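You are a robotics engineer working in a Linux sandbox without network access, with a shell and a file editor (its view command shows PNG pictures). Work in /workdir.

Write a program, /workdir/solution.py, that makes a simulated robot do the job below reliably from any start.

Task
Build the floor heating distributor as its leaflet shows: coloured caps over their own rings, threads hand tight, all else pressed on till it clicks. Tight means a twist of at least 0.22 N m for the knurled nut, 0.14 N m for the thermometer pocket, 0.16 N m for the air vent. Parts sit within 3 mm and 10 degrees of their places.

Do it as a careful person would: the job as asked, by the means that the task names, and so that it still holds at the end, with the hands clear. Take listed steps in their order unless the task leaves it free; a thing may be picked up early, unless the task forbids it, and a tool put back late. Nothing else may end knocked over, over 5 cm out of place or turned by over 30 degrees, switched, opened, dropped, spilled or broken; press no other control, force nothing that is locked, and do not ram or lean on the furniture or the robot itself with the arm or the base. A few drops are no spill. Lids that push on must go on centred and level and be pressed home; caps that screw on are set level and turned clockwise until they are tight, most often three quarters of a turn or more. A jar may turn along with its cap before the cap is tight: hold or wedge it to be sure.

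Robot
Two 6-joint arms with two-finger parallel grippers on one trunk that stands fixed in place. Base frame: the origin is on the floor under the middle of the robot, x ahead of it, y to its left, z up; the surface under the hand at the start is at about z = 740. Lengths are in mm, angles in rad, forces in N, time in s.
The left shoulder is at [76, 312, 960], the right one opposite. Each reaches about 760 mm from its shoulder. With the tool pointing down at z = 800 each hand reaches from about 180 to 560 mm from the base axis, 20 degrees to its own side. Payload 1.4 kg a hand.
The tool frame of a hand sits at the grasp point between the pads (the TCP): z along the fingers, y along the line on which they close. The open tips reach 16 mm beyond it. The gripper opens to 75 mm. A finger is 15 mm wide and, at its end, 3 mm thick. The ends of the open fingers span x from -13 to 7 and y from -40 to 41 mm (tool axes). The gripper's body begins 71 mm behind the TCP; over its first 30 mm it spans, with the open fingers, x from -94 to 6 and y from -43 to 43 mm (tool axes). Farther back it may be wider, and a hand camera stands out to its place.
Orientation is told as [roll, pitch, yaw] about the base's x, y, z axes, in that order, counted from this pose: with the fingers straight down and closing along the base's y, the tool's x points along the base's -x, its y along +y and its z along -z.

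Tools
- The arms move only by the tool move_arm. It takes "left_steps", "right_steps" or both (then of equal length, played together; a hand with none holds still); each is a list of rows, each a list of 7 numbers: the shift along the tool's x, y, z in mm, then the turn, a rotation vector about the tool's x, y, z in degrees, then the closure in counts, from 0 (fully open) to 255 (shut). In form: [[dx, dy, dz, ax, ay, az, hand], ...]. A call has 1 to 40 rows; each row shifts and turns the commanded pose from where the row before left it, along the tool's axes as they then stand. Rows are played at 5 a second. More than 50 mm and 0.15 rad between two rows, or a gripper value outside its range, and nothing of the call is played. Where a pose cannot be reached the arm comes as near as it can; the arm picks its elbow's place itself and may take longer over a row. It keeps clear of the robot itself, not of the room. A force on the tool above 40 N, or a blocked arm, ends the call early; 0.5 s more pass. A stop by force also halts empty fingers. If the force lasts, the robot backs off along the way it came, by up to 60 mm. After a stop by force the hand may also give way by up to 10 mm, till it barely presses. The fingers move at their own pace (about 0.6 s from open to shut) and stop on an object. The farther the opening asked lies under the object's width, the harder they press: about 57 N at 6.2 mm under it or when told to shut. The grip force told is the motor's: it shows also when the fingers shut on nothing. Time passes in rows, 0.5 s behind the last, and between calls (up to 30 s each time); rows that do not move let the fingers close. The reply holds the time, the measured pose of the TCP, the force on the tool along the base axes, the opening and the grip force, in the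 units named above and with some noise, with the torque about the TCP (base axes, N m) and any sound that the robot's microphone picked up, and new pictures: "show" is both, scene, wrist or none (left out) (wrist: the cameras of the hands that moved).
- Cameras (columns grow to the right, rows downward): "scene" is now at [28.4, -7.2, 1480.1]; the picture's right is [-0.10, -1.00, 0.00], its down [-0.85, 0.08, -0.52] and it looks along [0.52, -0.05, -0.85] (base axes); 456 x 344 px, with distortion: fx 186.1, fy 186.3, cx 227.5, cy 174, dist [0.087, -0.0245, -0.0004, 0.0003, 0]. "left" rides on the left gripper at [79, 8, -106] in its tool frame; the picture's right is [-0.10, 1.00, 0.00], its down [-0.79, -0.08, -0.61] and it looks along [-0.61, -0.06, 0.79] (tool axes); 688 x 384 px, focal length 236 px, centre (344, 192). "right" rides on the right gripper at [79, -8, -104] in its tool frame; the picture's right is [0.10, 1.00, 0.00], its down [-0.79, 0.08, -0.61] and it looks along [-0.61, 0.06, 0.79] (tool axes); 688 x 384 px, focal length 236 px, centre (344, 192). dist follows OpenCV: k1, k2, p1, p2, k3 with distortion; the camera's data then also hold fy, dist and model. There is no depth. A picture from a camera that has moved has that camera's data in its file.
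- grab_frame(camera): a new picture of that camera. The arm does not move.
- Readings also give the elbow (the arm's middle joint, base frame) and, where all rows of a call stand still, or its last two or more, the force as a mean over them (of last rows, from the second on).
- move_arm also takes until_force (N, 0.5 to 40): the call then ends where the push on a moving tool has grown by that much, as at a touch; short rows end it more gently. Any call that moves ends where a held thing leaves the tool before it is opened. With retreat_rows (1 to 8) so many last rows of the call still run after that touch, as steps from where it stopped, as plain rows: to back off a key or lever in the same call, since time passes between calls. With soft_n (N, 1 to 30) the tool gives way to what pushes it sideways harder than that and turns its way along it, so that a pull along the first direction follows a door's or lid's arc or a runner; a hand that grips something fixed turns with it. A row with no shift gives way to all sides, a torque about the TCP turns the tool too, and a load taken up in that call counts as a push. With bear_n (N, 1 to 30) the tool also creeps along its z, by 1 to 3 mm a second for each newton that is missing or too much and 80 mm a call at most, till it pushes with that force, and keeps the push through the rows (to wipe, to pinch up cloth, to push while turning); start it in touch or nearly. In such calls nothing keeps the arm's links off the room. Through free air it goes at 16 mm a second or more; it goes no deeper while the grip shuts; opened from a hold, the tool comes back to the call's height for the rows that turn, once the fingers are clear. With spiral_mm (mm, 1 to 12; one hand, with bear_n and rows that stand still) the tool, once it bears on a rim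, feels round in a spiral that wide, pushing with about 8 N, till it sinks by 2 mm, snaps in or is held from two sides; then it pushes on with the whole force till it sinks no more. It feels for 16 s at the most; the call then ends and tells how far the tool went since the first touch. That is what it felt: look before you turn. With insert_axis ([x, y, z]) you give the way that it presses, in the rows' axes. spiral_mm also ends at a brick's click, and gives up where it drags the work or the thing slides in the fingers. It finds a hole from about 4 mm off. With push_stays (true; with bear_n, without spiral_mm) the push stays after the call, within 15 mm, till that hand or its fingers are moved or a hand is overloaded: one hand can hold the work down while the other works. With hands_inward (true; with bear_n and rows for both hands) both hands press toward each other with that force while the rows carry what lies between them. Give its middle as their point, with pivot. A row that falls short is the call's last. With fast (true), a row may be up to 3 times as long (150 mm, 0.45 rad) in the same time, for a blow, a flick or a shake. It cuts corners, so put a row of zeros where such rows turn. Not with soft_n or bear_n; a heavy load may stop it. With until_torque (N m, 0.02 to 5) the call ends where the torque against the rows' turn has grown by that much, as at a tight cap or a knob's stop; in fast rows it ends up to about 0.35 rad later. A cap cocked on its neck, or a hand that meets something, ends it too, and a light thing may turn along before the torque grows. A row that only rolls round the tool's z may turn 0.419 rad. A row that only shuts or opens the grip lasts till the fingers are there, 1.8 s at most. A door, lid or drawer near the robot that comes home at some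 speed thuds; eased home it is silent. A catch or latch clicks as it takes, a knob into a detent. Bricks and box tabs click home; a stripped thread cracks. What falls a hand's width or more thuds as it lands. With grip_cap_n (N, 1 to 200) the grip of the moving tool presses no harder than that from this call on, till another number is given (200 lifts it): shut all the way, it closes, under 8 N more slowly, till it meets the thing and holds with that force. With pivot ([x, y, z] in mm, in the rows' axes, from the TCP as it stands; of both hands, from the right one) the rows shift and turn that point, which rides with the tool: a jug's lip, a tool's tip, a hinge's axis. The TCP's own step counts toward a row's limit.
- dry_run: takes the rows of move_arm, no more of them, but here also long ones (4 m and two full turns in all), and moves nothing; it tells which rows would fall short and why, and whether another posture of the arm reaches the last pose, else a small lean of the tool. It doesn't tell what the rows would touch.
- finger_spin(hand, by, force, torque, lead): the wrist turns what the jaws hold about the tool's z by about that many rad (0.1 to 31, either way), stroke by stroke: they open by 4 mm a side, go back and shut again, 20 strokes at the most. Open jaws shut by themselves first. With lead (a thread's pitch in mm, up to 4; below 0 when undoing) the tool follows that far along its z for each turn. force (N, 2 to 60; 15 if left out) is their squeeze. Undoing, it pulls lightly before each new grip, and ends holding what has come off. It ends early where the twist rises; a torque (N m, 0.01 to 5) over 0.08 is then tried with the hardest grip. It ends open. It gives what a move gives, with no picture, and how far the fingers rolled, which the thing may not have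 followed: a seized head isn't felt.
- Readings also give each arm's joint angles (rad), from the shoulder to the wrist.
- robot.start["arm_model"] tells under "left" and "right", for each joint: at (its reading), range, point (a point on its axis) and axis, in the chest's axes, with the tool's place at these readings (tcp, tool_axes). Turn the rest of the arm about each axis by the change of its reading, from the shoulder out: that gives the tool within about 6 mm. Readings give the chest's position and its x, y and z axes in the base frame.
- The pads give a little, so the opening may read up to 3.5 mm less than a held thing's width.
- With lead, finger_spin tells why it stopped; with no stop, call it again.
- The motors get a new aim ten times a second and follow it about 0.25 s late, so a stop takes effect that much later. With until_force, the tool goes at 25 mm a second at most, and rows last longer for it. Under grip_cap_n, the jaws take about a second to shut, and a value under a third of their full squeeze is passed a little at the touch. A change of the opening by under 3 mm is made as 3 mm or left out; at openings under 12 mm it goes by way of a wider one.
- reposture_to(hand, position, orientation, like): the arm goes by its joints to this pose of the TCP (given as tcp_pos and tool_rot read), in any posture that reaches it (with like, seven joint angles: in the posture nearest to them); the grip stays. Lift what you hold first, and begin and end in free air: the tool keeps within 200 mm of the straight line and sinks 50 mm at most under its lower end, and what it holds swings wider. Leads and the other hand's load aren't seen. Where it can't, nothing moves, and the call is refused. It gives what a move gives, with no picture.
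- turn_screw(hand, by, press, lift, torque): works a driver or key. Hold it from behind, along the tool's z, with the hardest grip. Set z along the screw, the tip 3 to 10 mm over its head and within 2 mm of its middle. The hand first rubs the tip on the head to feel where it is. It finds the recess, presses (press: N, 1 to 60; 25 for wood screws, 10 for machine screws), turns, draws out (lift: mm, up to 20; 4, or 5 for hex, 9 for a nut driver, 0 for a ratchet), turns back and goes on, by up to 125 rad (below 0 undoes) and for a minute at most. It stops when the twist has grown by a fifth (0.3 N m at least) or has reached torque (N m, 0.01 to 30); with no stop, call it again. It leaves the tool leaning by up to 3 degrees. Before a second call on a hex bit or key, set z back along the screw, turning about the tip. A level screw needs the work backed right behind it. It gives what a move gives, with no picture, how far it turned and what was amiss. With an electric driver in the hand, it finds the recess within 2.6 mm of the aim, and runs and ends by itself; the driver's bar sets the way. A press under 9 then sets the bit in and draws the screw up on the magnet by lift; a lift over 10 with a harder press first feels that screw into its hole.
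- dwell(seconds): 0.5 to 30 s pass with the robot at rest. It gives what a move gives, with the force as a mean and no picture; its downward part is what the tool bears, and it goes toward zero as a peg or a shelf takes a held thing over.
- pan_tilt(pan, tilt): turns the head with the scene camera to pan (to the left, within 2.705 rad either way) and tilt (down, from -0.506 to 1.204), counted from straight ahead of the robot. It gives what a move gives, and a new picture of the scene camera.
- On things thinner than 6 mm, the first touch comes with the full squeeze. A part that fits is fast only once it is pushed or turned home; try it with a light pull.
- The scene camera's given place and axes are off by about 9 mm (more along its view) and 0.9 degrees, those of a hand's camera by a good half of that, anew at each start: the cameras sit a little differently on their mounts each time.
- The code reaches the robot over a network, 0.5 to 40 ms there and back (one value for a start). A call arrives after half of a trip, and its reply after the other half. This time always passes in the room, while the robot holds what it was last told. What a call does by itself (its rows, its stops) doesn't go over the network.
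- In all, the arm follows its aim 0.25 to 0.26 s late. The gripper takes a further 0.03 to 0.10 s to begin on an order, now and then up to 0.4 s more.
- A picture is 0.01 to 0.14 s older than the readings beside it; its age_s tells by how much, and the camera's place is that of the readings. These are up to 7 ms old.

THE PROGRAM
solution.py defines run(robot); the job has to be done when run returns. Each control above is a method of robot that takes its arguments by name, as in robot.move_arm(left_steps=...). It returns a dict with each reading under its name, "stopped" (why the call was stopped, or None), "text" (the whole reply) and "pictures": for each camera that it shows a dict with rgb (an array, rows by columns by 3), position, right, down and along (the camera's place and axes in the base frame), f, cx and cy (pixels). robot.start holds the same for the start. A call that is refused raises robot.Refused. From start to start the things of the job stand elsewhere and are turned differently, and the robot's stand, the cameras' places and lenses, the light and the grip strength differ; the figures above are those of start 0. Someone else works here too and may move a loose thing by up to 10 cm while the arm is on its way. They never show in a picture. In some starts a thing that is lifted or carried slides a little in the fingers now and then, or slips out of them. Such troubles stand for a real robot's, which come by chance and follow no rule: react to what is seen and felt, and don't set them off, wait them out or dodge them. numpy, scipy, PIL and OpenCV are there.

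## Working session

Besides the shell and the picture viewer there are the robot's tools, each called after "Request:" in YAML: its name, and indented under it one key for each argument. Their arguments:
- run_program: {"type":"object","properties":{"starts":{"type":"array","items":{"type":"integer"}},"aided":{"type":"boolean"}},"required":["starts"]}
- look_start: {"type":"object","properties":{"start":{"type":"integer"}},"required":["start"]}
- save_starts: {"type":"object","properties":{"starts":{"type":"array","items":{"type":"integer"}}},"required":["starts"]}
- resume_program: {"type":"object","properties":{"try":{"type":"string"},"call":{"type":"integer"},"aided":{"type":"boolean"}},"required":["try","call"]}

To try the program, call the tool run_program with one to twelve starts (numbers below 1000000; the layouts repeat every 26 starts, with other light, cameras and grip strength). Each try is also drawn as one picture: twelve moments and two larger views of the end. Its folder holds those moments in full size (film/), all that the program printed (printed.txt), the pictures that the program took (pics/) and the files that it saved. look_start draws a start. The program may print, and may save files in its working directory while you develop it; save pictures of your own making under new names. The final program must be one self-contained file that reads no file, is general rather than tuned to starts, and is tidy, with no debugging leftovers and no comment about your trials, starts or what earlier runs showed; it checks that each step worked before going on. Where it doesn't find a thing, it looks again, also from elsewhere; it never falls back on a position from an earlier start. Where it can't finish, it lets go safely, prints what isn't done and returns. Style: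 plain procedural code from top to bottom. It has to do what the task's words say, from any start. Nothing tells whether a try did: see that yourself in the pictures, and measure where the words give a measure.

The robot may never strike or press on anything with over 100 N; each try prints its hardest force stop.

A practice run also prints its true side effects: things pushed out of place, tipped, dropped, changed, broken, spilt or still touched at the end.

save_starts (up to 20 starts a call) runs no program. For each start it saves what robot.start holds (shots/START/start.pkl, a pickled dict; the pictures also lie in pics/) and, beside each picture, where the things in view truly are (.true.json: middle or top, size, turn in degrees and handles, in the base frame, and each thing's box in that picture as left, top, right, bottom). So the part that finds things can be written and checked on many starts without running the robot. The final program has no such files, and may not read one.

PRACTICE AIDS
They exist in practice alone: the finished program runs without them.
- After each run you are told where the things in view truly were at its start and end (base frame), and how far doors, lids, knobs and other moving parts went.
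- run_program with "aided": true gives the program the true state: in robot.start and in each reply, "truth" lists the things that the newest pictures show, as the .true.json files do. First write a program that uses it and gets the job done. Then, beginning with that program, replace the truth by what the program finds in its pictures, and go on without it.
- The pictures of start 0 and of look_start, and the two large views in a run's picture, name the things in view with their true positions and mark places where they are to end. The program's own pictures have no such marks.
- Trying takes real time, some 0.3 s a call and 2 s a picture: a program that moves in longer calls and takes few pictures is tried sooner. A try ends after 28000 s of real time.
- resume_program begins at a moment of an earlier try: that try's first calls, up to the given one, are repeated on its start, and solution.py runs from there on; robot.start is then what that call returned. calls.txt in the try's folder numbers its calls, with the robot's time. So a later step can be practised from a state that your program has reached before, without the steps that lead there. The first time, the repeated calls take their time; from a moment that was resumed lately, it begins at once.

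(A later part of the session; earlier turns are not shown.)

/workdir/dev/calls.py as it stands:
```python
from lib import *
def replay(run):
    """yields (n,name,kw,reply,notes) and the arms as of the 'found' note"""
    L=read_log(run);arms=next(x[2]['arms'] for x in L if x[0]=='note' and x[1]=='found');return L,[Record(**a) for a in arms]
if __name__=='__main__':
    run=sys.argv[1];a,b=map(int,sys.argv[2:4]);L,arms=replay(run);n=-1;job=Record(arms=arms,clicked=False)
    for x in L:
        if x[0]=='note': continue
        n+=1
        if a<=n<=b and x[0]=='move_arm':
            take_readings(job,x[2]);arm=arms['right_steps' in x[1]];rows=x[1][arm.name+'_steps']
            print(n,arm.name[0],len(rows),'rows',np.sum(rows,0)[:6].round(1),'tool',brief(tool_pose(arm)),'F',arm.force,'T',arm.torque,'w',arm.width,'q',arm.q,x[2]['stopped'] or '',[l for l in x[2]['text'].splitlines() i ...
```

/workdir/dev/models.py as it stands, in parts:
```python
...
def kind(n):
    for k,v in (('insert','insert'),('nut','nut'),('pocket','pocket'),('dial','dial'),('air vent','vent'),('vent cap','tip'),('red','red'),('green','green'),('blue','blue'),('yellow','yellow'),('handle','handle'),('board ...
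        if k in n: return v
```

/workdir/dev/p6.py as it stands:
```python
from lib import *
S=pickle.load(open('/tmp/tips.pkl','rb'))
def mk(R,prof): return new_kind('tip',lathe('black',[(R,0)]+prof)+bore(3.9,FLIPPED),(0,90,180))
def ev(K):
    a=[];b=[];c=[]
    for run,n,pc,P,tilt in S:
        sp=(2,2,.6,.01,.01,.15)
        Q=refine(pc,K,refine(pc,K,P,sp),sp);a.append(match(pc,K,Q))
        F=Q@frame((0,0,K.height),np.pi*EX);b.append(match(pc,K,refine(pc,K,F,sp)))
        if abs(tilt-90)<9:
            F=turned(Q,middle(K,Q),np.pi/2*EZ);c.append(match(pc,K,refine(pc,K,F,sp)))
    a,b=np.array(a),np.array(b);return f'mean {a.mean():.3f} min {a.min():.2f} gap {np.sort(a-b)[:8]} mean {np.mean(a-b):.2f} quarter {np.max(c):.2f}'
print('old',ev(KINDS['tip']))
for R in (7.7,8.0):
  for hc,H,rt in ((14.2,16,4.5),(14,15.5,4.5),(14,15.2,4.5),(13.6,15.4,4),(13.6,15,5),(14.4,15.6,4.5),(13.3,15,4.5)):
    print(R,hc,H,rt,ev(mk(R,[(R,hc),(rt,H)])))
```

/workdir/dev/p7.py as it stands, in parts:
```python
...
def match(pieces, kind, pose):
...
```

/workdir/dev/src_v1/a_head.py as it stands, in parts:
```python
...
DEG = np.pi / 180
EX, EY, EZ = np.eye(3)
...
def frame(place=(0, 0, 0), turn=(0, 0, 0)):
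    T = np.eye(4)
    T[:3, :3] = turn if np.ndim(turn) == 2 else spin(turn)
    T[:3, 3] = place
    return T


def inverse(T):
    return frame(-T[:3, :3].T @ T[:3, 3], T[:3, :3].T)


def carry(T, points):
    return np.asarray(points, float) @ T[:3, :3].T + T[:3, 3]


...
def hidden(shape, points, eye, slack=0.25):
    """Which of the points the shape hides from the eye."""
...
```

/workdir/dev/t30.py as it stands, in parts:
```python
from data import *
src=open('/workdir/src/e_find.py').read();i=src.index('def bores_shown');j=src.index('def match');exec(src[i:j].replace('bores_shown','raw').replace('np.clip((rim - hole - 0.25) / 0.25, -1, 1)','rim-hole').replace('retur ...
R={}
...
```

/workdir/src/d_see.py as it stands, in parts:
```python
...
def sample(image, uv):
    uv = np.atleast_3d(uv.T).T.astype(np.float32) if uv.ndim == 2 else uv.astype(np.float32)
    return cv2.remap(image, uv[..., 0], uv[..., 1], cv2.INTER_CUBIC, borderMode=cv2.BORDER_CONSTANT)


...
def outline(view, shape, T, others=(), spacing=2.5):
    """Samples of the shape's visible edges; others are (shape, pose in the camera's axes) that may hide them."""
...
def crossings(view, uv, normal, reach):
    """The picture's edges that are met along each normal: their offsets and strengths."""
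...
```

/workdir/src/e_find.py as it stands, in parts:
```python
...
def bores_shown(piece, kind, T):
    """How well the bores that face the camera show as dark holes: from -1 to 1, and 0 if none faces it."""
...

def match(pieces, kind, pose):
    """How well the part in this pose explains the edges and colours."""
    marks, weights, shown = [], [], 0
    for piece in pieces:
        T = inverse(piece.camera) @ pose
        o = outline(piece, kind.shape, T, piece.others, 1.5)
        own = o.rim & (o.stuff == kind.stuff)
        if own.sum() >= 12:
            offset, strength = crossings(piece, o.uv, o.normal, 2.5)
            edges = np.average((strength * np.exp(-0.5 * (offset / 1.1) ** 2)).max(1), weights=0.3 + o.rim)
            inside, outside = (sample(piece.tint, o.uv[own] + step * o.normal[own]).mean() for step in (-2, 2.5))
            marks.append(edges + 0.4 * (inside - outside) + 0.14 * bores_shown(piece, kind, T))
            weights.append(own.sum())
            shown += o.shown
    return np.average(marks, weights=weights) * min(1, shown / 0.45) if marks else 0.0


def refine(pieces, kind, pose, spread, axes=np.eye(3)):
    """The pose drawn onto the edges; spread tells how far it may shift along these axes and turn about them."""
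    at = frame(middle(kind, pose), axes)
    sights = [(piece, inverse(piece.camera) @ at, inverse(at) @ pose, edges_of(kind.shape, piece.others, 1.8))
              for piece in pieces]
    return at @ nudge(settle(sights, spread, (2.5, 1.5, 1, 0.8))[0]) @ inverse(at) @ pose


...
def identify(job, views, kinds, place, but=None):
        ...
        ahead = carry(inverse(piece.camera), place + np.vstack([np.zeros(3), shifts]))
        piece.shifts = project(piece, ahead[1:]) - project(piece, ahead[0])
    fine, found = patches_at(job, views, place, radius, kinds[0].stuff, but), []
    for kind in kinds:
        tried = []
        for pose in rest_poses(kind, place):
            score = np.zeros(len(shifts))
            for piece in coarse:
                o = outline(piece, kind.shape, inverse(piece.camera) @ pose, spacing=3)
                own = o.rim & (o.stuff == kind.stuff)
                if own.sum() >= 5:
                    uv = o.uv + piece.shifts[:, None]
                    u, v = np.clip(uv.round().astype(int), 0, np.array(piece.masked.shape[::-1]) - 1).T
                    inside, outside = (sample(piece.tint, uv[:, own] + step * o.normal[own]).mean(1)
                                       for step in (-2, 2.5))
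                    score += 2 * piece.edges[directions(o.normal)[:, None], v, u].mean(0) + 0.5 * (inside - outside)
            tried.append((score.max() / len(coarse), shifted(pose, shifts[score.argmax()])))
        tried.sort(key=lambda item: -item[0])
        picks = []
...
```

View /workdir/v/a.png

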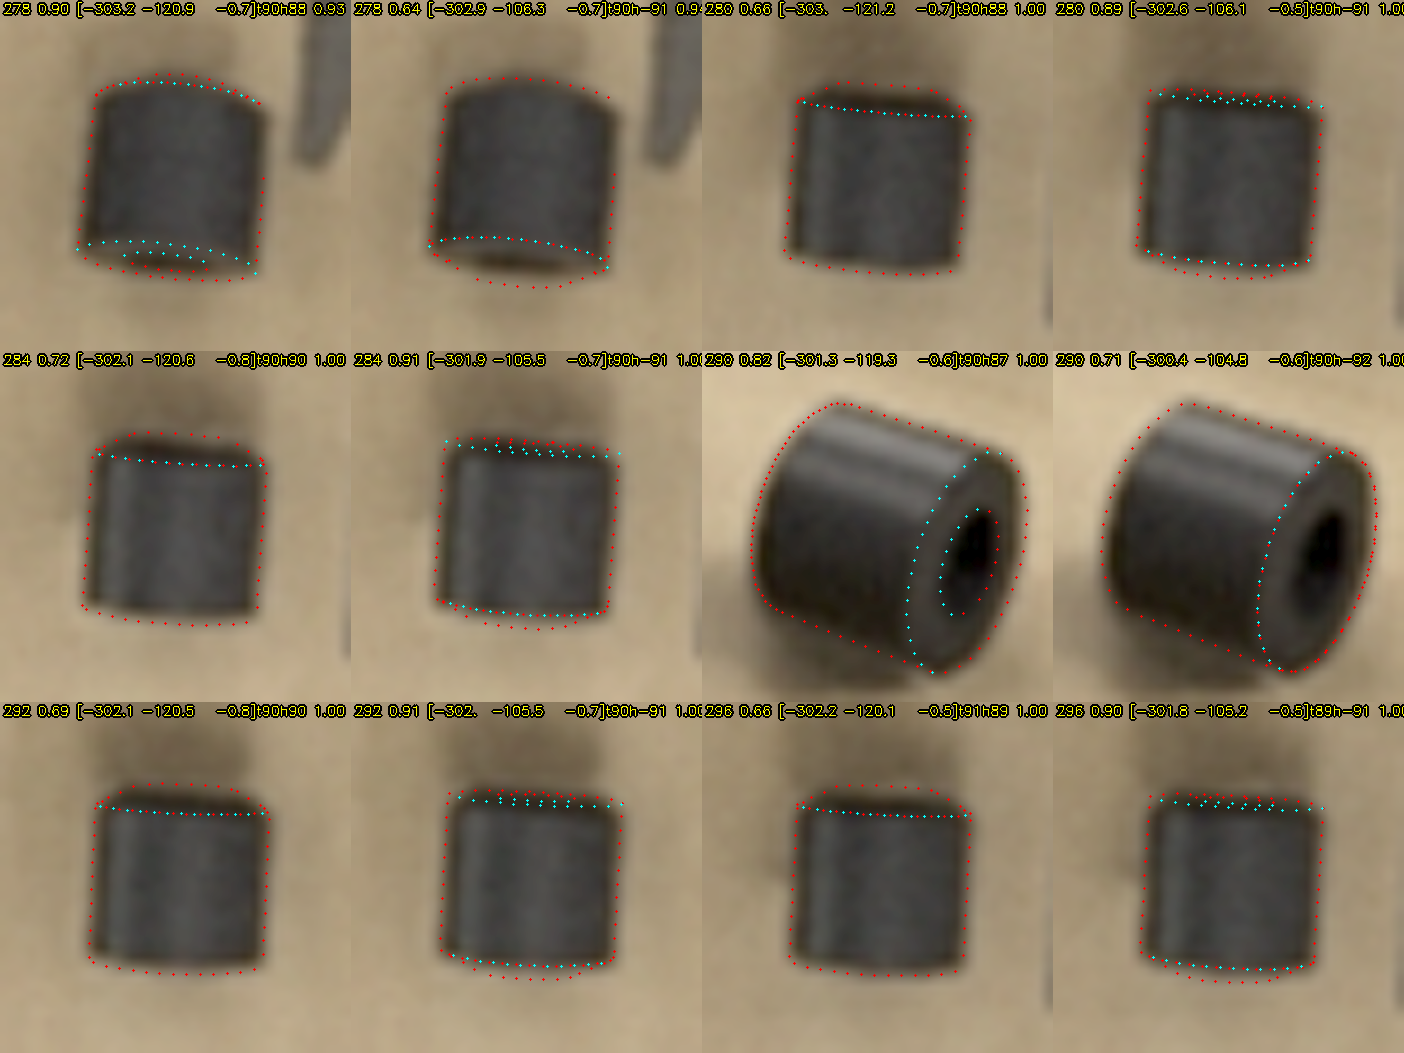

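```bash
cd /workdir/dev; cat > p9.py <<'EOF'
exec(open('p6.py').read().split("print('old'")[0])
K=mk(8,[(8,14.2),(4.5,16)]);ims=[]
for run,n,pc,P,tilt in S:
    if n not in(280,160): continue
    sp=(2,2,.6,.01,.01,.15)
    Q=refine(pc,K,refine(pc,K,P,sp),sp)
    F=refine(pc,K,Q@frame((0,0,K.height),np.pi*EX),sp)
    p=pc[0]
    for T in (Q,F):
        o=outline(p,K.shape,inverse(p.camera)@T,p.others,1.5);own=o.rim&(o.stuff=='black')
        offset,strength=crossings(p,o.uv,o.normal,2.5);w=strength*np.exp(-.5*(offset/1.1)**2);j=w.argmax(1);i=np.arange(len(j))
        print(n,match(pc,K,T),[sample(p.tint,o.uv[own]+s*o.normal[own]).mean() for s in(-2,2.5)],bores_shown(p,K,inverse(p.camera)@T))
        a=np.arctan2(o.normal[:,1],o.normal[:,0])/DEG;k=[x for x in np.argsort(a) if own[x]]
        print(' ang',a[k].round().astype(int));print(' off',offset[i,j][k].round(1));print(' str',strength[i,j][k].round(1))
EOF
OMP_NUM_THREADS=1 python3 p9.py
```

```text
280 0.6618331818380379 [np.float32(0.7442039), np.float32(0.20618361)] 0
 ang [-175 -175 -175 -175 -175 -175 -175 -175 -175 -175 -175 -106  -95  -90  -90  -90  -90  -88  -87  -87  -86  -86  -85  -85  -85  -85  -85  -84  -84  -82  -82  -82  -79  -78  -72  -72  -68    5    5
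    5    5    5    5    5    5    5    5    5    5   68   68   68   68   86   91   93   94   95   96   97  106  107  122  122  122]
 off [ 0.1  0.3  0.2 -0.1  0.1  0.2  0.2  0.1  0.   0.   0.1 -0.5 -0.4 -0.1 -0.2 -2.  -2.  -2.  -0.1 -0.2  0.2 -0.2  0.2  0.3 -2.2 -0.4 -0.3 -2.1 -2.2 -0.3 -0.2 -2.1 -2.  -0.3 -0.4 -0.4 -2.  -0.   0.
  0.2  0.1  0.1  0.2  0.1  0.1  0.2  0.1  0.1 -0.1 -0.7  0.1  0.1 -0.  -2.  -0.8 -0.9 -0.9 -0.9 -0.8 -0.7 -0.5 -2.  -0.   0.  -0.3]
 str [0.7 0.8 0.7 0.4 0.8 0.7 0.7 0.7 0.5 0.7 0.8 0.5 0.6 0.8 0.6 0.  0.  0.  0.7 0.7 0.4 0.3 0.4 0.2 0.6 0.7 0.7 0.6 0.5 0.7 0.7 0.1 0.  0.6 0.2 0.7 0.  0.6 0.8 0.7 0.3 0.7 0.7 0.8 0.7 0.6 0.7 0.7 0.
 0.3 0.6 0.5 0.1 0.  0.6 0.6 0.6 0.7 0.7 0.6 0.6 0.  0.3 0.6 0.4]
280 0.8868040704792032 [np.float32(0.96989614), np.float32(0.015912738)] 0
 ang [-175 -175 -175 -175 -175 -175 -175 -175 -175 -175 -175 -175 -111 -111 -111 -106 -106  -95  -91  -90  -90  -88  -87  -87  -85  -85  -85  -85  -82  -82  -82  -79  -79  -72  -72  -59  -59  -59  -53
    5    5    5    5    5    5    5    5    5    5    5   65   91   91   93   94   94   95   95   96   96   98   98  100]
 off [ 0.2 -0.  -0.  -0.1 -2.   0.2  0.1  0.1  0.   0.1 -0.   0.1  0.1 -0.3  0.3 -0.5  0.4  0.6 -0.6  0.9  0.7 -0.7  0.9  0.9  0.8  0.6 -1.  -0.9  0.6  0.8 -0.9  0.7  0.8  0.6 -0.7  0.4 -0.6 -0.  -2.
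  0.2  0.1  0.   0.1  0.1  0.2  0.2  0.1  0.2  0.   0.1 -0.9  0.2 -2.   0.1 -0.  -0.  -0.1 -0.1  0.   0.2  0.2 -2.  -2. ]
 str [0.8 0.5 0.7 0.4 0.  0.7 0.7 0.7 0.8 0.7 0.7 0.8 0.6 0.4 0.7 0.5 0.1 0.5 0.7 0.7 0.6 0.7 0.7 0.8 0.7 0.7 0.7 0.7 0.7 0.7 0.7 0.6 0.6 0.3 0.6 0.6 0.5 0.5 0.  0.7 0.7 0.6 0.3 0.7 0.6 0.7 0.8 0.7 0.8
 0.7 0.2 0.3 0.  0.6 0.6 0.6 0.6 0.7 0.7 0.6 0.5 0.  0. ]
160 0.6644235556376793 [np.float32(0.8283646), np.float32(0.2397404)] 0
 ang [-178 -178 -178 -178 -178 -178 -178 -178 -178 -178 -178 -178 -175 -172 -101 -101  -95  -95  -95  -92  -91  -91  -91  -90  -90  -90  -88  -88  -88  -88  -86  -86  -85  -85  -84  -84  -80  -80  -80
  -73    1    1    1    1    1    1    1    1    1    1    1    1   49   65   65   65   80   86   89   90   92   93   95  107  107  118  118  118]
 off [ 0.1  0.4  0.2 -0.3 -0.2  0.4 -0.1 -0.2  0.3  0.1 -2.  -0.1 -0.4 -2.   0.2  0.2 -1.7 -2.   0.3 -1.8  0.3  0.3  0.3 -2.1 -1.9 -1.9 -2.  -2.   0.3  0.3 -2.  -2.   0.   0.1 -2.  -2.1 -0.1 -0.  -2.
 -0.2  0.2 -0.5 -0.1  0.2 -0.4  0.   0.3  0.1  0.2  0.3  0.1 -0.3 -0.7 -0.  -0.4 -0.1 -2.  -0.7 -0.9 -1.2 -1.5 -1.6 -1.6 -1.5 -0.5 -0.5 -1.  -0.5]
 str [0.7 0.7 0.7 0.6 0.7 0.5 0.7 0.7 0.7 0.7 0.  0.7 0.  0.  0.5 0.7 0.4 0.  0.8 0.7 0.8 0.8 0.8 0.5 0.7 0.6 0.  0.  0.7 0.8 0.  0.  0.7 0.6 0.  0.  0.5 0.8 0.  0.5 0.8 0.4 0.7 0.8 0.7 0.7 0.3 0.8 0.8
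 0.8 0.8 0.7 0.2 0.7 0.5 0.3 0.  0.6 0.7 0.6 0.5 0.6 0.7 0.4 0.2 0.6 0.2 0.6]
160 0.9201043300075334 [np.float32(0.96650326), np.float32(0.05834921)] 0
 ang [-175 -175 -175 -175 -175 -175 -175 -175 -175 -175 -175 -175 -112 -112 -111 -111 -111  -98  -98  -92  -92  -92  -88  -88  -88  -85  -85  -85  -85  -82  -82  -82  -78  -77  -70  -70  -70  -60  -60
  -60  -50    4    4    4    4    4    4    4    4    4    4    4    4   83   89   91   91   93   93   95   95   96   96   98   98  102  110  122]
 off [ 0.1  0.1  0.  -2.   0.1  0.1  0.   0.1  0.  -0.   0.   0.1  0.2  0.3  0.1  0.4 -0.2 -0.6  0.5 -0.6  0.6  0.7 -0.7  0.8  0.9  0.9  0.9  0.8 -0.6  0.8  0.8 -0.6  0.9 -0.6  0.7  0.6 -0.5  0.4  0.1
  0.5  0.3  0.  -0.3  0.   0.1 -0.1 -0.   0.2 -0.   0.  -0.  -0.   0.1 -2.  -0.   0.1  0.2 -0.1  0.1 -0.3 -0.2 -0.3 -0.2 -0.  -0.  -0.5 -0.9 -2. ]
 str [0.8 0.8 0.5 0.  0.7 0.8 0.7 0.8 0.8 0.8 0.8 0.8 0.1 0.7 0.5 0.7 0.4 0.7 0.6 0.8 0.7 0.8 0.8 0.8 0.8 0.7 0.8 0.8 0.8 0.7 0.8 0.8 0.7 0.8 0.6 0.3 0.6 0.8 0.5 0.6 0.4 0.8 0.2 0.8 0.8 0.7 0.8 0.8 0.8
 0.8 0.8 0.6 0.7 0.  0.3 0.5 0.6 0.6 0.7 0.6 0.6 0.7 0.7 0.6 0.6 0.2 0.  0. ]
```

```bash
cd /workdir; cp -r src dev/src_v2; python3 - <<'EOF'
import re
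p='src/e_find.py';s=open(p).read()
s=s.replace('''def match(pieces, kind, pose):''','''def part_outline(piece, kind, T, spacing):
    """The part's outline, and which of its samples lie between the part and the background."""
    o = outline(piece, kind.shape, T, piece.others, spacing)
    beyond = 2000 * np.c_[(o.uv + o.normal - piece.centre) / piece.focal, np.ones(len(o.uv))]
    return o, o.rim & ~hidden(kind.shape, carry(inverse(T), beyond), inverse(T)[:3, 3], 0)


def match(pieces, kind, pose):''')
s=s.replace('''        o = outline(piece, kind.shape, T, piece.others, 1.5)
        own = o.rim & (o.stuff == kind.stuff)
''','''        o, rim = part_outline(piece, kind, T, 1.5)
        own = rim & (o.stuff == kind.stuff)
''').replace("weights=0.3 + o.rim)","weights=0.3 + rim)")
s=s.replace('''                o = outline(piece, kind.shape, inverse(piece.camera) @ pose, spacing=3)
                own = o.rim & (o.stuff == kind.stuff)
''','''                o, rim = part_outline(piece, kind, inverse(piece.camera) @ pose, 3)
                own = rim & (o.stuff == kind.stuff)
''')
open(p,'w').write(s)
EOF
cd dev; OMP_NUM_THREADS=1 python3 p6.py; cat t25.py data.py; nproc
```

```text
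old mean 0.801 min 0.65 gap [-0.14 -0.08 -0.07 -0.06 -0.04 -0.04 -0.03 -0.02] mean 0.05 quarter 0.85
7.7 14.2 16 4.5 mean 0.824 min 0.71 gap [-0.16 -0.13 -0.07 -0.02 -0.01 -0.01  0.    0.01] mean 0.05 quarter 0.87
7.7 14 15.5 4.5 mean 0.840 min 0.70 gap [-0.13 -0.06 -0.03 -0.03 -0.   -0.    0.01  0.02] mean 0.05 quarter 0.87
7.7 14 15.2 4.5 mean 0.837 min 0.69 gap [-0.1  -0.07 -0.04 -0.03 -0.03 -0.03 -0.02 -0.02] mean 0.04 quarter 0.87
7.7 13.6 15.4 4 mean 0.814 min 0.59 gap [-0.19 -0.17 -0.05 -0.03  0.01  0.01  0.01  0.01] mean 0.04 quarter 0.84
7.7 13.6 15 5 mean 0.825 min 0.65 gap [-0.16 -0.11 -0.    0.01  0.01  0.02  0.02  0.02] mean 0.05 quarter 0.85
7.7 14.4 15.6 4.5 mean 0.837 min 0.73 gap [-0.13 -0.11 -0.08 -0.07 -0.05 -0.04 -0.04 -0.03] mean 0.03 quarter 0.91
7.7 13.3 15 4.5 mean 0.811 min 0.58 gap [-0.22 -0.15 -0.01 -0.01  0.01  0.02  0.02  0.03] mean 0.05 quarter 0.83
8.0 14.2 16 4.5 mean 0.831 min 0.69 gap [-0.13 -0.09 -0.08 -0.07 -0.05 -0.05 -0.04 -0.  ] mean 0.04 quarter 0.87
8.0 14 15.5 4.5 mean 0.845 min 0.69 gap [-0.15 -0.07 -0.03 -0.03 -0.02 -0.02 -0.01 -0.01] mean 0.05 quarter 0.88
8.0 14 15.2 4.5 mean 0.841 min 0.70 gap [-0.09 -0.09 -0.05 -0.05 -0.03 -0.03 -0.02 -0.02] mean 0.04 quarter 0.88
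8.0 13.6 15.4 4 mean 0.829 min 0.57 gap [-0.2  -0.19 -0.02 -0.    0.01  0.01  0.02  0.02] mean 0.05 quarter 0.85
8.0 13.6 15 5 mean 0.840 min 0.66 gap [-0.16 -0.09 -0.01 -0.    0.    0.02  0.03  0.03] mean 0.05 quarter 0.85
8.0 14.4 15.6 4.5 mean 0.837 min 0.67 gap [-0.11 -0.1  -0.09 -0.08 -0.06 -0.06 -0.05 -0.05] mean 0.02 quarter 0.92
8.0 13.3 15 4.5 mean 0.823 min 0.61 gap [-0.21 -0.13  0.02  0.02  0.02  0.02  0.03  0.03] mean 0.06 quarter 0.83
from data import *
for s in map(int,sys.argv[1:]):
    V,close,truth,off,arms=data(s)
    job=Record(parts=parts(),found=[]);t0=time.process_time();find_parts(job,V);dt=time.process_time()-t0;line=''
    for p in job.parts:
        if p.pose is None: line+=f' [{p.kind.name} MISSING]';continue
        c=middle(p.kind,p.pose);e=[(length(P-c),abs(angle(EZ,p.pose[:3,2])/DEG-t),t) for n,P,t,y in truth if n==p.kind.name]
        d,a,t=min(e) if e else (0,0,0);line+=(f' {p.kind.name[:2]}{p.mark*100:.0f}' if p.mark<.55 or d>4 or a>7 else '')+(f'<{d:.0f}mm,{angle(EZ,p.pose[:3,2])/DEG:.0f}/{t}>' if d>4 or a>7 else '')
    wrong=sorted([(m,k.name) for m,P,k in job.found if not any(p.kind is k and p.pose is not None and length(middle(k,p.pose)-middle(k,P))<12 for p in job.parts)])[::-1]
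    print(s,f'{dt:.0f}s n{len(job.found)}',line,'|',' '.join(f'{n[:2]}{m*100:.0f}' for m,n in wrong[:2]),flush=True)
    pickle.dump([(p.kind.name,p.pose) for p in job.parts],open(f'sv/found{s}.pkl','wb'))
from lib import *
def data(s):
    V,close,truth,off,arms=pickle.load(open(f'/workdir/dev/sv/{s}.pkl','rb'))
    V=V[:7]+V[11:18]+V[7:11]+V[18:];g=np.zeros(3)
    for v in V+close: v.masked=np.zeros((384,688),bool);v.masked=cover(v,gripper(75),inverse(v.mount),3);v.grey=g=grey_of(v,g)
    return V,close,truth,off,arms
ALLS=[*range(23),24]
2
```

```bash
cd /workdir/dev; cat t32.py t26.py; python3 calls.py 018_start2 160 172 | cut -c1-200; python3 calls.py 018_start12 255 262 | cut -c1-200; sed -n '/#153/,/#175/p' ../runs/018_start2/out.txt | cut -c1-200;  grep "#25[0-9]\|#26[0-2]" ../runs/018_start12/out.txt | cut -c1-200
```

```text
from calls import *
for run,ns in (('018_start0',(71,72)),('018_start14',(246,247)),('018_start18',(190,191)),('018_start19',(201,202)),('018_start7',(192,193)),('018_start2',(168,169,170)),('018_start12',(260,261))):
    L,arms=replay(run);n=-1;job=Record(arms=arms,clicked=False)
    for x in L:
        if x[0]=='note': continue
        n+=1
        if n in ns and x[0]=='move_arm':
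            take_readings(job,x[2]);arm=arms['right_steps' in x[1]];T=tool_pose(arm);F,M=arm.force,arm.torque*1000
            r=np.array([-M[1]/F[2],M[0]/F[2],0]);low=np.r_[T[:2,3]+r[:2],ground(T[:3,3]+r)]
            print(run[4:],n,arm.name[0],brief(T),'xz%.2f'%T[2,0],'F',F,'M',arm.torque,'r',r[:2].round(),'at',low.round(),'in tool',carry(inverse(T),low).round(),'w',arm.width,'q',arm.q)
from lib import *
def tiltof(T): return np.degrees(np.arccos(-T[2,2]))*(1 if T[2,0]<0 else -1)
def setup(s):
    V,close,truth,off,arms=pickle.load(open(f'/workdir/dev/sv/{s}.pkl','rb'));job=Record(arms=[Record(**a) for a in arms],parts=parts())
    for a in job.arms: a.local=np.eye(4);a.q=posture(a,*PARK)
    F=pickle.load(open(f'sv/found{s}.pkl','rb'))
    for p,(n,P) in zip(job.parts,F):
        if P is None:
            c=[t[1] for t in truth if t[0]==n and not any(Q is not None and length(middle(KINDS[m],Q)-t[1])<12 for m,Q in F)][0];P=resting(p.kind,c,0,0)
        if s==18 and n=='tip' or s==3 and n=='nut' and P[2,2]<.5: P=resting(p.kind,middle(p.kind,P),0,0)
        p.pose=P
    return job,off
if __name__=='__main__':
  for s in map(int,sys.argv[1:]):
    job,off=setup(s);line='';t0=time.process_time();picks=0
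    for seat in leaflet():
        c=[]
        for p in job.parts:
            if p.kind is seat.kind and p.seat is None:
                plan=new_plan(job,p,seat);c.append((choose_grasp(job,plan).cost,len(c),plan))
        if min(c)[0]>1.6:
            for _,_,plan in c: add_detours(job,plan)
            c=[(choose_grasp(job,plan).cost,k,plan) for _,k,plan in c]
        cost,_,plan=min(c);p=plan.part;line+=f' {p.kind.name[:2]}{cost:.1f}:'
        for k in range(8):
            g=choose_grasp(job,plan)
            if g.cost==np.inf: line+='NONE' +('seat' if plan.held.min()==np.inf else '');break
            a=g.arm;a.hold=inverse(g.tool)@p.pose;a.span,a.opening=g.width,g.opening;picks+=1
            c1,P=choose_seating(a,plan);c2,Q=choose_place(a,plan) if plan.spots is not None else (np.inf,None)
            line+=f'{a.name[0].upper()}{tiltof(g.tool):.0f}'+('!' if g.makeshift else '')+(f'[{g.awkward:.1f}w{g.width:.0f}]' if g.awkward>.7 else '');c1=np.inf if g.makeshift else c1
            if c1<=c2: line+=f'>{tiltof(P@inverse(a.hold)):.0f}' if k or abs(p.pose[2,2]-1)>.02 else '';break
            p.pose=Q;line+=f'({np.degrees(np.arccos(np.clip(Q[2,2],-1,1))):.0f})'
        p.pose=seat.pose;p.seat=seat
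    print(s,[int(x) for x in off],f'{time.process_time()-t0:.0f}s n{picks}',line,flush=True)
160 r 5 rows [ -3.1   0.4 -40.    0.   -0.   -0. ] tool [-308.6   54.1   51.8]t173h57 F [ 0.5  1.  -1.4] T [ 0.01  0.   -0.02] w 73.0 q [ 1.05  0.91  1.21  0.94  1.52 -0.27]  ["right joints allow a tu
162 r 30 rows [ 459.2 -459.5 -199.2    4.5    4.8   75.5] tool [-342.9 -523.5  229.6]t178h-67 F [ 1.4 -1.1 -0.7] T [-0.01 -0.02  0.02] w 73.0 q [-0.66  0.09  1.73  1.32  1.57 -0.66]  ["right joints al
163 l 22 rows [  71.1 -238.3  283.6   19.9   24.8  -76.5] tool [-301.3   64.4   46.2]t139h-106 F [-1.4  0.   0.2] T [ 0.02 -0.01  0.03] w 75.0 q [0.26 0.51 2.39 0.23 0.85 1.52]  ["left joints allow a 
165 l 1 rows [-4.3  1.2  7.4 -0.1  0.3  0. ] tool [-303.    63.7   37.3]t139h-106 F [-0.1  0.6  1.7] T [0.05 0.   0.01] w 75.0 q [0.27 0.54 2.4  0.18 0.85 1.53]  ["left joints allow a turn about the t
166 l 4 rows [-11.8   0.9  13.6   0.    0.    0. ] tool [-302.7   63.4   20. ]t139h-106 F [-1.2  0.5  0.5] T [ 0.03  0.02 -0.03] w 75.0 q [0.27 0.61 2.4  0.11 0.85 1.53]  ["left joints allow a turn ab
167 l 3 rows [-5.9 -0.   6.8  0.   0.   0. ] tool [-301.8   63.    11.6]t139h-106 F [-2.6  1.4  5.8] T [ 0.73 -0.55  0.38] w 74.8 q [0.27 0.65 2.39 0.08 0.85 1.53]  ["left joints allow a turn about th
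168 l 2 rows [-3.5  0.3  4.   0.   0.   0. ] tool [-302.5   63.1   11.7]t138h-107 F [-5.2  6.6 27.6] T [ 2.76 -1.44  0.78] w 74.8 q [0.26 0.66 2.38 0.09 0.83 1.52]  ["left joints allow a turn about th
169 l 2 rows [-2.4 -0.2  2.5  0.  -0.   0. ] tool [-304.1   63.4    9.5]t137h-107 F [-6.8  9.9 33.7] T [ 3.35 -1.9   1.15] w 74.8 q [0.26 0.67 2.38 0.09 0.83 1.52]  ["left joints allow a turn about th
170 l 2 rows [0. 0. 0. 0. 0. 0.] tool [-303.7   63.7   16.1]t136h-108 F [-5.3  5.2 16.4] T [ 1.49 -1.09  0.87] w 68.2 q [0.25 0.66 2.37 0.12 0.81 1.51] stopped in row 1 (left hand): the force on the t
171 l 2 rows [0. 0. 0. 0. 0. 0.] tool [-305.2   64.4   17.5]t136h-108 F [-7.8  8.5 23.3] T [ 2.28 -1.68  1.31] w 72.5 q [0.25 0.66 2.37 0.14 0.8  1.5 ]  ["left joints allow a turn about the tool's z o
172 l 5 rows [ 27.4  -1.1 -29.3  -0.   -0.   -0. ] tool [-303.3   62.4   53.6]t136h-107 F [ 0.8 -0.8 -1.6] T [-0.04 -0.02  0.  ] w 73.2 q [0.25 0.51 2.38 0.26 0.8  1.51]  ["left joints allow a turn ab
256 r 3 rows [-3.7 -4.8  7.4 -3.9  0.3  6.7] tool [-254.9 -240.6   39.4]t149h121 F [ 1.5 -1.1  0.3] T [-0.06 -0.01  0.03] w 29.8 q [-0.03  0.78  1.76  0.85  1.11  0.95]  ["right joints allow a turn ab
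257 r 4 rows [-8.8 -1.  15.8  0.   0.   0. ] tool [-254.3 -240.5   21.3]t149h120 F [1.5 0.  0.9] T [-0.05  0.02  0.01] w 29.8 q [-0.03  0.82  1.76  0.8   1.11  0.95]  ["right joints allow a turn about
258 r 3 rows [-4.2 -0.4  7.5  0.   0.   0. ] tool [-253.6 -240.    12.6]t149h120 F [-0.5 -1.   0.3] T [0.   0.03 0.05] w 29.8 q [-0.02  0.85  1.76  0.77  1.11  0.95]  ["right joints allow a turn about
259 r 2 rows [-2.4 -0.6  4.1  0.  -0.   0. ] tool [-253.6 -240.6   11.4]t149h120 F [-0.3 -0.9  9.1] T [-0.79 -0.66 -0.13] w 29.7 q [-0.03  0.85  1.76  0.77  1.11  0.95]  ["right joints allow a turn ab
260 r 2 rows [-0.8 -0.3  1.9  0.   0.   0. ] tool [-251.7 -239.1   11.1]t149h119 F [ 2.4 -0.4  9.6] T [-0.97 -0.66  0.01] w 29.8 q [-0.03  0.85  1.76  0.76  1.1   0.95]  ["right joints allow a turn ab
261 r 2 rows [0. 0. 0. 0. 0. 0.] tool [-251.1 -237.5   13.3]t149h118 F [ 1.2 -0.5  3.5] T [-0.43 -0.29 -0.09] w 15.6 q [-0.03  0.85  1.76  0.76  1.09  0.95] stopped in row 1 (right hand): the force on
262 r 2 rows [0. 0. 0. 0. 0. 0.] tool [-252.9 -237.6   13.5]t148h119 F [1.4 0.5 3.4] T [-0.34 -0.22 -0.09] w 29.5 q [-0.03  0.85  1.76  0.77  1.09  0.95]  ["right joints allow a turn about the tool's 
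 314.0 #153 see_hold kind=handle mark=0.79 loose=0.87 slid=True pose=[-196.2 -146.5   32.8]t89h22 d=[-2.16  0.65  4.53] a=1.3
 314.0 #153 deliver seat=inf place=2.20
 314.0 #153 set_down kind=handle pose=[-311.1   46.4   -0.2]t90h75
 318.4 #155 see_hold kind=handle mark=0.82 loose=0.85 slid=False pose=[-309.7   48.1   26.9]t90h77 d=[-0.14  0.21 -0.09] a=2.2 TRUE-EST=[-1.  -2.7  3.1] t91 y166.0
 324.6 #161 see_again kind=handle own=0.57 mark=0.57 was=[-310.6   47.1   -0.2]t90h75 pose=[-309.4   43.1   -0.4]t90h74 sunk=-0.25 TRUE-EST=[ 0.  -0.7  0.4] t90 y164.0
 324.6 #161 grasp kind=handle arm=left cost=1.19 awkward=0.20 makeshift=False tool=[-303.5   63.6    9.5]t138h-106 width=59.40 pose=[-309.4   43.1   -0.2]t90h74
 336.4 #164 see_again kind=handle own=0.79 mark=0.79 was=[-309.4   43.1   -0.2]t90h74 pose=[-310.8   42.9    0.1]t90h74 sunk=0.28
 341.7 #169 close_on miss=[ 2.6   2.31 -2.44 -0.01  0.01 -0.  ]
handle: stopped in row 1 (left hand): the force on the tool passed its limit at 43 N (the readings are from after the stop); the commanded pose is now the measured one.
 342.4 #170 trouble text=stopped in row 1 (left hand): the force on the tool passed its limit at 43 N (the readings are from after the stop); the commanded pose is now the measured one
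 344.8 #172 grasp kind=handle arm=left cost=1.71 awkward=0.22 makeshift=False tool=[-305.5   61.3   10.7]t150h-106 width=59.40 pose=[-310.8   42.9   -0.2]t90h74
 347.6 #173 travel arm=left goal=[-305.5   61.3   50.7]t150h-106 miss=[-1.49 -0.89  3.78  0.   -0.    0.  ] rows=4 legs=1
 347.6 #174 see_again kind=handle own=0.84 mark=0.84 was=[-310.8   42.9   -0.2]t90h74 pose=[-308.9   41.2    0.1]t90h74 sunk=0.25 TRUE-EST=[0.7 0.2 0. ] t90 y165.0
 351.7 #178 close_on miss=[-0.49 -0.34  0.59  0.01 -0.01  0.  ]
 354.9 #181 see_hold kind=handle mark=0.81 loose=0.79 slid=False pose=[-309.    41.    38.4]t90h74 d=[ 0.27 -0.83  0.43] a=0.7 TRUE-EST=[0.7 0.4 0.5] t90 y164.0
 354.9 #181 deliver seat=0.89 place=2.43
 354.9 #181 put_in kind=handle arm=left tool=[-10.5 218.6  78.7]t120h1
 361.2 #183 see_hold kind=handle mark=0.77 loose=0.78 slid=False pose=[ -1.1 215.4  81.5]t0h-166 d=[ 0.1   0.31 -0.24] a=0.3 TRUE-EST=[-1.8  0.6  0.5] t0 y92.0
 364.2 #186 aimed along=-1 across=0 mouth=[  0.  218.   69.2] foot=[ -1.11 218.41  71.11]
 365.9 #187 feel height=63.20 foot=[ 0.76 -0.2  64.62] force=[-1.9  0.   1.4]
 367.2 #188 feel height=58.40 foot=[ 1.04 -0.12 60.93] force=[0.  0.1 1.9]
 368.9 #189 push force=5 read=[ 2.3 -0.3  5. ] moved=[-0.65 -0.76 -2.1 ] lag=[-0.21  0.25  0.26  6.65 -0.66 -0.1 ] stop=None clicked=False
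 370.7 #190 push force=10 read=[6.1 0.  8.3] moved=[-3.09 -1.03 -5.69] lag=[-0.22  0.61  0.49 12.55 -0.76 -0.15] stop=None clicked=False
 372.4 #191 push force=15 read=[ 8.4 -0.3 12.7] moved=[-6.61 -0.82 -9.6 ] lag=[-0.12  1.12  0.75 17.89 -0.61 -0.03] stop=None clicked=False
 373.7 #192 push force=19 read=[ 4.7 -0.5 17.7] moved=[ -6.67  -1.22 -10.36] lag=[-0.07  1.34  0.94 18.02 -0.98  0.06] stop=None clicked=False
 375.0 #193 push force=23 read=[-0.6  0.1 21.7] moved=[ -6.74  -2.17 -12.42] lag=[-0.12  1.31  1.14 17.74 -1.52  0.22] stop=None clicked=False
 376.3 #194 push force=27 read=[-0.9 -0.5 20.9] moved=[ -7.38  -3.15 -13.69] lag=[-0.17  1.48  1.04 17.74 -2.03  0.26] stop=None clicked=False
 377.6 #195 push force=31 read=[ 0.   1.2 21.8] moved=[ -7.92  -4.24 -16.27] lag=[-0.09  1.39  0.76 18.38 -2.1   0.41] stop=None clicked=False
 379.0 #196 heard: snap
 379.0 #196 push force=35 read=[-1.4  1.3 21.8] moved=[ -7.85  -4.44 -17.05] lag=[-0.05  1.54  0.81 18.3  -2.62  0.58] stop=None clicked=True
 383.7 #200 check_seat kind=handle mark=0.83 off=[-0.28  0.    0.48  0.    0.01  0.01] TRUE-EST=[-1.   0.   0.6] t0 y90.0
 383.7 #200 done kind=handle
END 388.0 real 1578 cpu 43
 499.4 #251 see_again kind=tip own=0.80 mark=0.88 was=[-252.  -240.7   -0.8]t90h120 pose=[-251.7 -228.    -0.6]t90h-152 sunk=0 TRUE-EST=[ 0.8 -0.2 -0.3] t89 y-151.0
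 499.4 #251 grasp kind=tip arm=right cost=2.73 awkward=0.60 makeshift=False tool=[-269.5 -237.5    6.5]t132h28 width=16.60 pose=[-251.7 -228.    -0.6]t90h-152
 506.7 #253 see_again kind=tip own=0.53 mark=0.74 was=[-251.7 -228.    -0.6]t90h-152 pose=[-260.4 -224.6   -0.3]t91h-53 sunk=0 TRUE-EST=[-2.4 -1.  -0.6] t89 y-151.0
 506.7 #253 grasp kind=tip arm=right cost=1.64 awkward=0.20 makeshift=False tool=[-250.8 -237.2   10.4]t149h127 width=16.60 pose=[-260.4 -224.6   -0.3]t91h-53
 512.3 #255 see_again kind=tip own=0.81 mark=0.81 was=[-260.4 -224.6   -0.3]t91h-53 pose=[-262.5 -225.    -0.2]t91h-60 sunk=0.10 TRUE-EST=[ 0.5 -0.1 -0.6] t89 y-151.0
 517.8 #260 close_on miss=[ 1.55  2.68 -2.63 -0.01  0.   -0.01]
 518.7 #261 trouble text=stopped in row 1 (right hand): the force on the tool passed its limit at 40 N (the readings are from after the stop); the commanded pose is now the measured one
```

```bash
cd /workdir; for f in runs/018_*/out.txt; do awk -v f=$f '/put_in/{k=$4; t=$NF} /push force/{ if ($0 ~ /clicked=True/ && !s[k]++) {print substr(f,10,7),k,t; print "    ",prev; print "    ",$0}; prev=$0}' $f; done | cut -c1-150; grep "push" runs/018_start9/out.txt | cut -c1-170 | head -24
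```

```text
start1/ kind=red 110.5]t138h-20
      348.3 #186 push force=10 read=[ 0.8 -0.2 12.5] moved=[-3.88  2.08 -5.33] lag=[ 0.04  1.04  0.74  7.98 -0.27 -0.57] stop=None clicked=False
      349.8 #187 push force=15 read=[ 2.6 -2.2 17.7] moved=[ -6.67   2.7  -10.18] lag=[ 0.03  1.63  0.47 12.56 -0.2  -0.54] stop=None clicked=True
start12 kind=tip ]t119h20
      549.9 #283 push force=15 read=[ 6.4  1.9 15.5] moved=[ -5.87  -2.76 -11.48] lag=[ 0.02  1.34  0.74 18.46  0.03  0.14] stop=None clicked=False
      551.2 #284 push force=19 read=[ 5.1  2.3 18. ] moved=[ -5.6   -2.96 -13.05] lag=[ 0.04  1.47  0.86 18.49  0.25  0.03] stop=None clicked=True
start12 kind=handle 82.9]t150h1
      617.5 #326 push force=10 read=[ 2.3  1.1 10.5] moved=[-2.5  -0.3  -3.76] lag=[ 0.01  0.87  0.75  5.3  -0.24 -0.26] stop=None clicked=False
      619.0 #327 push force=15 read=[ 2.8  0.6 16. ] moved=[-3.6  -0.88 -6.75] lag=[-0.04  1.64  0.12  9.   -0.41 -0.29] stop=None clicked=True
start14 kind=dial 84.2]t150h-14
      356.5 #188 push force=10 read=[ 2.5 -0.8 11.8] moved=[-4.68  2.82 -6.13] lag=[ 0.16  1.75 -1.38  6.22  0.17  0.11] stop=None clicked=False
      358.1 #189 push force=15 read=[-2.4 -0.3 11.9] moved=[ -5.57   2.79 -11.74] lag=[0.12 1.05 0.51 7.84 0.22 0.09] stop=None clicked=True
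start14 kind=handle 80.9]t128h2
      550.1 #308 push force=19 read=[ 6.6 -2.3 15.9] moved=[ -8.35  -0.3  -12.1 ] lag=[ 0.06  1.66  0.88 18.25 -0.95 -0.13] stop=None clicked=False
      551.4 #309 push force=23 read=[ 6.  -0.8 19.4] moved=[ -8.48  -0.88 -13.17] lag=[ 0.04  1.85  1.09 18.11 -1.65 -0.03] stop=None clicked=True
start18 kind=tip 121.2]t150h25
      305.0 #153 push force=27 read=[ 3.5  1.3 24.8] moved=[ -8.64  -3.72 -16.85] lag=[-0.08  1.73  2.51 17.17  0.    0.06] stop=None clicked=False
      306.3 #154 push force=31 read=[ 4.   2.  29.8] moved=[ -8.33  -4.36 -18.94] lag=[ 0.04  2.11  2.33 17.66  0.24  0.14] stop=None clicked=True
start19 kind=dial 81.5]t131h-27
      344.1 #169 push force=19 read=[ 7.  -4.2 14.4] moved=[ -6.91   2.54 -16.36] lag=[-0.14  1.32  1.52 18.12  0.23 -0.57] stop=None clicked=False
      345.4 #170 push force=23 read=[ 6.2 -4.2 16.4] moved=[ -6.7    3.93 -18.87] lag=[-0.04  1.77  0.91 19.11  0.42 -0.7 ] stop=None clicked=True
start19 kind=handle ]t121h1
      472.3 #261 push force=27 read=[ 1.6  3.9 22.8] moved=[ -8.42  -1.45 -19.61] lag=[ 0.21  1.68  1.59 17.63 -6.17  0.69] stop=None clicked=False
      473.8 #262 push force=31 read=[ 3.1  2.4 23.6] moved=[ -8.7   -1.15 -20.61] lag=[ 0.3   2.03  1.38 18.03 -7.88  1.46] stop=None clicked=True
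start2/ kind=dial 85.9]t156h-9
      289.6 #138 push force=15 read=[-2.1  1.  10.7] moved=[-3.13 -0.27 -8.24] lag=[-0.06  0.98  0.52  5.83  0.15 -0.18] stop=None clicked=False
      290.9 #139 push force=19 read=[ 2.1 -0.7 13.7] moved=[ -3.55   0.35 -11.46] lag=[ 0.01  1.06  0.74  7.43  0.21 -0.14] stop=None clicked=True
start2/ kind=handle 78.7]t120h1
      377.6 #195 push force=31 read=[ 0.   1.2 21.8] moved=[ -7.92  -4.24 -16.27] lag=[-0.09  1.39  0.76 18.38 -2.1   0.41] stop=None clicked=False
      379.0 #196 push force=35 read=[-1.4  1.3 21.8] moved=[ -7.85  -4.44 -17.05] lag=[-0.05  1.54  0.81 18.3  -2.62  0.58] stop=None clicked=True
start3/ kind=handle 78.9]t124h-1
      456.7 #229 push force=10 read=[ 3.8 -1.2 11.7] moved=[-3.39 -0.1  -7.66] lag=[-0.    1.08  0.28 11.14 -1.29  0.03] stop=None clicked=False
      458.4 #230 push force=15 read=[ 7.6 -1.7 13.7] moved=[ -5.53   0.17 -12.51] lag=[ 0.04  1.28  1.29 15.54 -1.82 -0.01] stop=None clicked=True
start4/ kind=red 112.5]t144h-10
      360.8 #200 push force=5 read=[ 2.7 -1.1  7.8] moved=[-1.19  0.71 -2.1 ] lag=[ 0.04  0.49  0.31  3.54 -0.16 -0.31] stop=None clicked=False
      362.3 #201 push force=10 read=[ 0.6 -0.3 10.4] moved=[-3.09  0.94 -5.56] lag=[-0.    1.11  0.05  7.54 -0.33 -0.37] stop=None clicked=True
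start5/ kind=red 111.3]t129h-20
      385.6 #191 push force=10 read=[ 3.3 -1.5 11.7] moved=[-2.83  0.44 -8.03] lag=[ 0.01  0.59  1.52 10.28  0.21 -0.2 ] stop=None clicked=False
      387.4 #192 push force=15 read=[ 6.  -2.8 12. ] moved=[ -4.86   1.58 -12.83] lag=[ 0.06  1.15  1.47 16.11  0.3  -0.15] stop=None clicked=True
start7/ kind=tip 120.3]t150h10
      264.8 #127 push force=15 read=[ 1.3  0.4 17.5] moved=[-3.64 -0.72 -5.84] lag=[0.06 0.76 2.28 6.69 0.38 0.13] stop=None clicked=False
      266.1 #128 push force=19 read=[ 2.1  0.8 19.3] moved=[-5.42 -1.12 -9.23] lag=[0.04 1.41 1.6  9.31 0.35 0.22] stop=None clicked=True
start7/ kind=handle 78.4]t120h-0
      422.9 #218 push force=31 read=[ 1.4  3.1 22.2] moved=[ -9.08  -3.97 -18.31] lag=[ 0.27  2.13  0.9  18.21 -6.06  0.97] stop=None clicked=False
      424.2 #219 push force=35 read=[ 4.5  2.8 23.8] moved=[ -9.28  -4.05 -19.99] lag=[ 0.29  2.26  1.   18.18 -7.67  1.69] stop=None clicked=True
start9/ kind=red 111.6]t139h-24
      385.5 #192 push force=19 read=[ 6.4 -2.7 17.8] moved=[ -7.95   1.69 -11.48] lag=[-0.11  2.45 -0.02 15.86 -0.14 -0.34] stop=None clicked=False
      387.0 #193 push force=23 read=[ 2.1 -0.6 21.9] moved=[ -8.02   2.12 -14.52] lag=[-0.05  2.08  1.63 17.94 -0.09 -0.34] stop=None clicked=True
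 122.2 #68 push force=5 read=[ 2.5 -1.7  8.1] moved=[-1.15  0.17 -2.3 ] lag=[-0.02  0.44  0.58  4.67 -0.01 -0.18] stop=None clicked=False
 123.9 #69 push force=10 read=[ 1.9 -0.7 12.3] moved=[-3.85  0.94 -5.72] lag=[-0.03  1.05  0.69  9.38  0.14 -0.07] stop=None clicked=False
 125.7 #70 push force=15 read=[ 2.1 -1.5 15.9] moved=[-6.15  2.49 -9.94] lag=[ 0.02  1.62  0.67 14.33  0.18 -0.1 ] stop=None clicked=False
 127.2 #71 push force=19 read=[ 1.7 -1.  18.8] moved=[ -8.22   2.25 -12.01] lag=[-0.07  2.02  1.09 17.83  0.23 -0.06] stop=None clicked=False
 128.6 #72 push force=23 read=[ 2.9 -0.7 22.3] moved=[ -8.46   2.87 -14.54] lag=[-0.    2.17  1.37 17.9   0.31 -0.09] stop=None clicked=False
 129.9 #73 push force=27 read=[-1.2  0.2 22.7] moved=[ -8.74   3.72 -19.52] lag=[ 0.07  1.97  1.84 17.71  0.35 -0.04] stop=None clicked=False
 131.2 #74 push force=31 read=[-2.1  0.8 25.6] moved=[ -9.63   3.15 -20.52] lag=[-0.05  2.45  1.66 18.    0.24 -0.04] stop=None clicked=False
 132.6 #75 push force=35 read=[ 0.1 -1.4 32.1] moved=[ -9.72   3.35 -21.74] lag=[-0.01  2.92  1.36 18.6   0.29 -0.09] stop=None clicked=False
 166.4 #99 push force=5 read=[ 2.7 -1.2  8.2] moved=[-2.12 -0.41 -2.71] lag=[-0.04  0.64  0.17  5.36  0.3  -0.04] stop=None clicked=False
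 168.2 #100 push force=10 read=[-0.1  0.5 10.5] moved=[-5.13 -0.67 -6.62] lag=[-0.24  1.05  0.83  9.93  0.09 -0.02] stop=None clicked=False
 169.9 #101 push force=15 read=[ 4.8 -3.1 16.6] moved=[ -6.94   1.78 -11.06] lag=[-0.1   1.79  0.46 15.6   0.18 -0.03] stop=None clicked=False
 171.4 #102 push force=19 read=[ 5.2 -2.9 19.9] moved=[ -8.27   1.04 -13.2 ] lag=[-0.21  2.13  0.79 18.52  0.18 -0.11] stop=None clicked=False
 172.8 #103 push force=23 read=[ 0.2 -0.1 21.7] moved=[ -8.62   1.29 -16.64] lag=[-0.2   2.19  1.07 18.5   0.14 -0.09] stop=None clicked=False
 174.1 #104 push force=27 read=[ 2.7 -1.2 23.4] moved=[ -9.27   2.04 -20.86] lag=[-0.15  2.33  1.02 18.75  0.19 -0.04] stop=None clicked=False
 175.5 #105 push force=31 read=[-5.   3.8 27.4] moved=[ -9.2    1.78 -22.72] lag=[-0.16  2.38  1.66 18.43  0.12 -0.18] stop=None clicked=False
 176.8 #106 push force=35 read=[-3.7  1.4 31.3] moved=[ -9.98   1.29 -23.74] lag=[-0.22  2.94  1.3  18.97  0.12 -0.13] stop=None clicked=False
 380.8 #189 push force=5 read=[-0.5 -0.4  3.5] moved=[-2.25  0.62 -2.21] lag=[-0.02  0.86 -0.26  4.32 -0.06 -0.18] stop=None clicked=False
 382.4 #190 push force=10 read=[-1.3  0.5 10.2] moved=[-4.35  1.48 -5.89] lag=[-0.02  1.19  0.32  7.91 -0.08 -0.18] stop=None clicked=False
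 383.9 #191 push force=15 read=[ 0.6  0.  14.1] moved=[-5.78  1.13 -7.61] lag=[-0.08  1.82  0.54 12.08 -0.09 -0.23] stop=None clicked=False
 385.5 #192 push force=19 read=[ 6.4 -2.7 17.8] moved=[ -7.95   1.69 -11.48] lag=[-0.11  2.45 -0.02 15.86 -0.14 -0.34] stop=None clicked=False
 387.0 #193 push force=23 read=[ 2.1 -0.6 21.9] moved=[ -8.02   2.12 -14.52] lag=[-0.05  2.08  1.63 17.94 -0.09 -0.34] stop=None clicked=True
```

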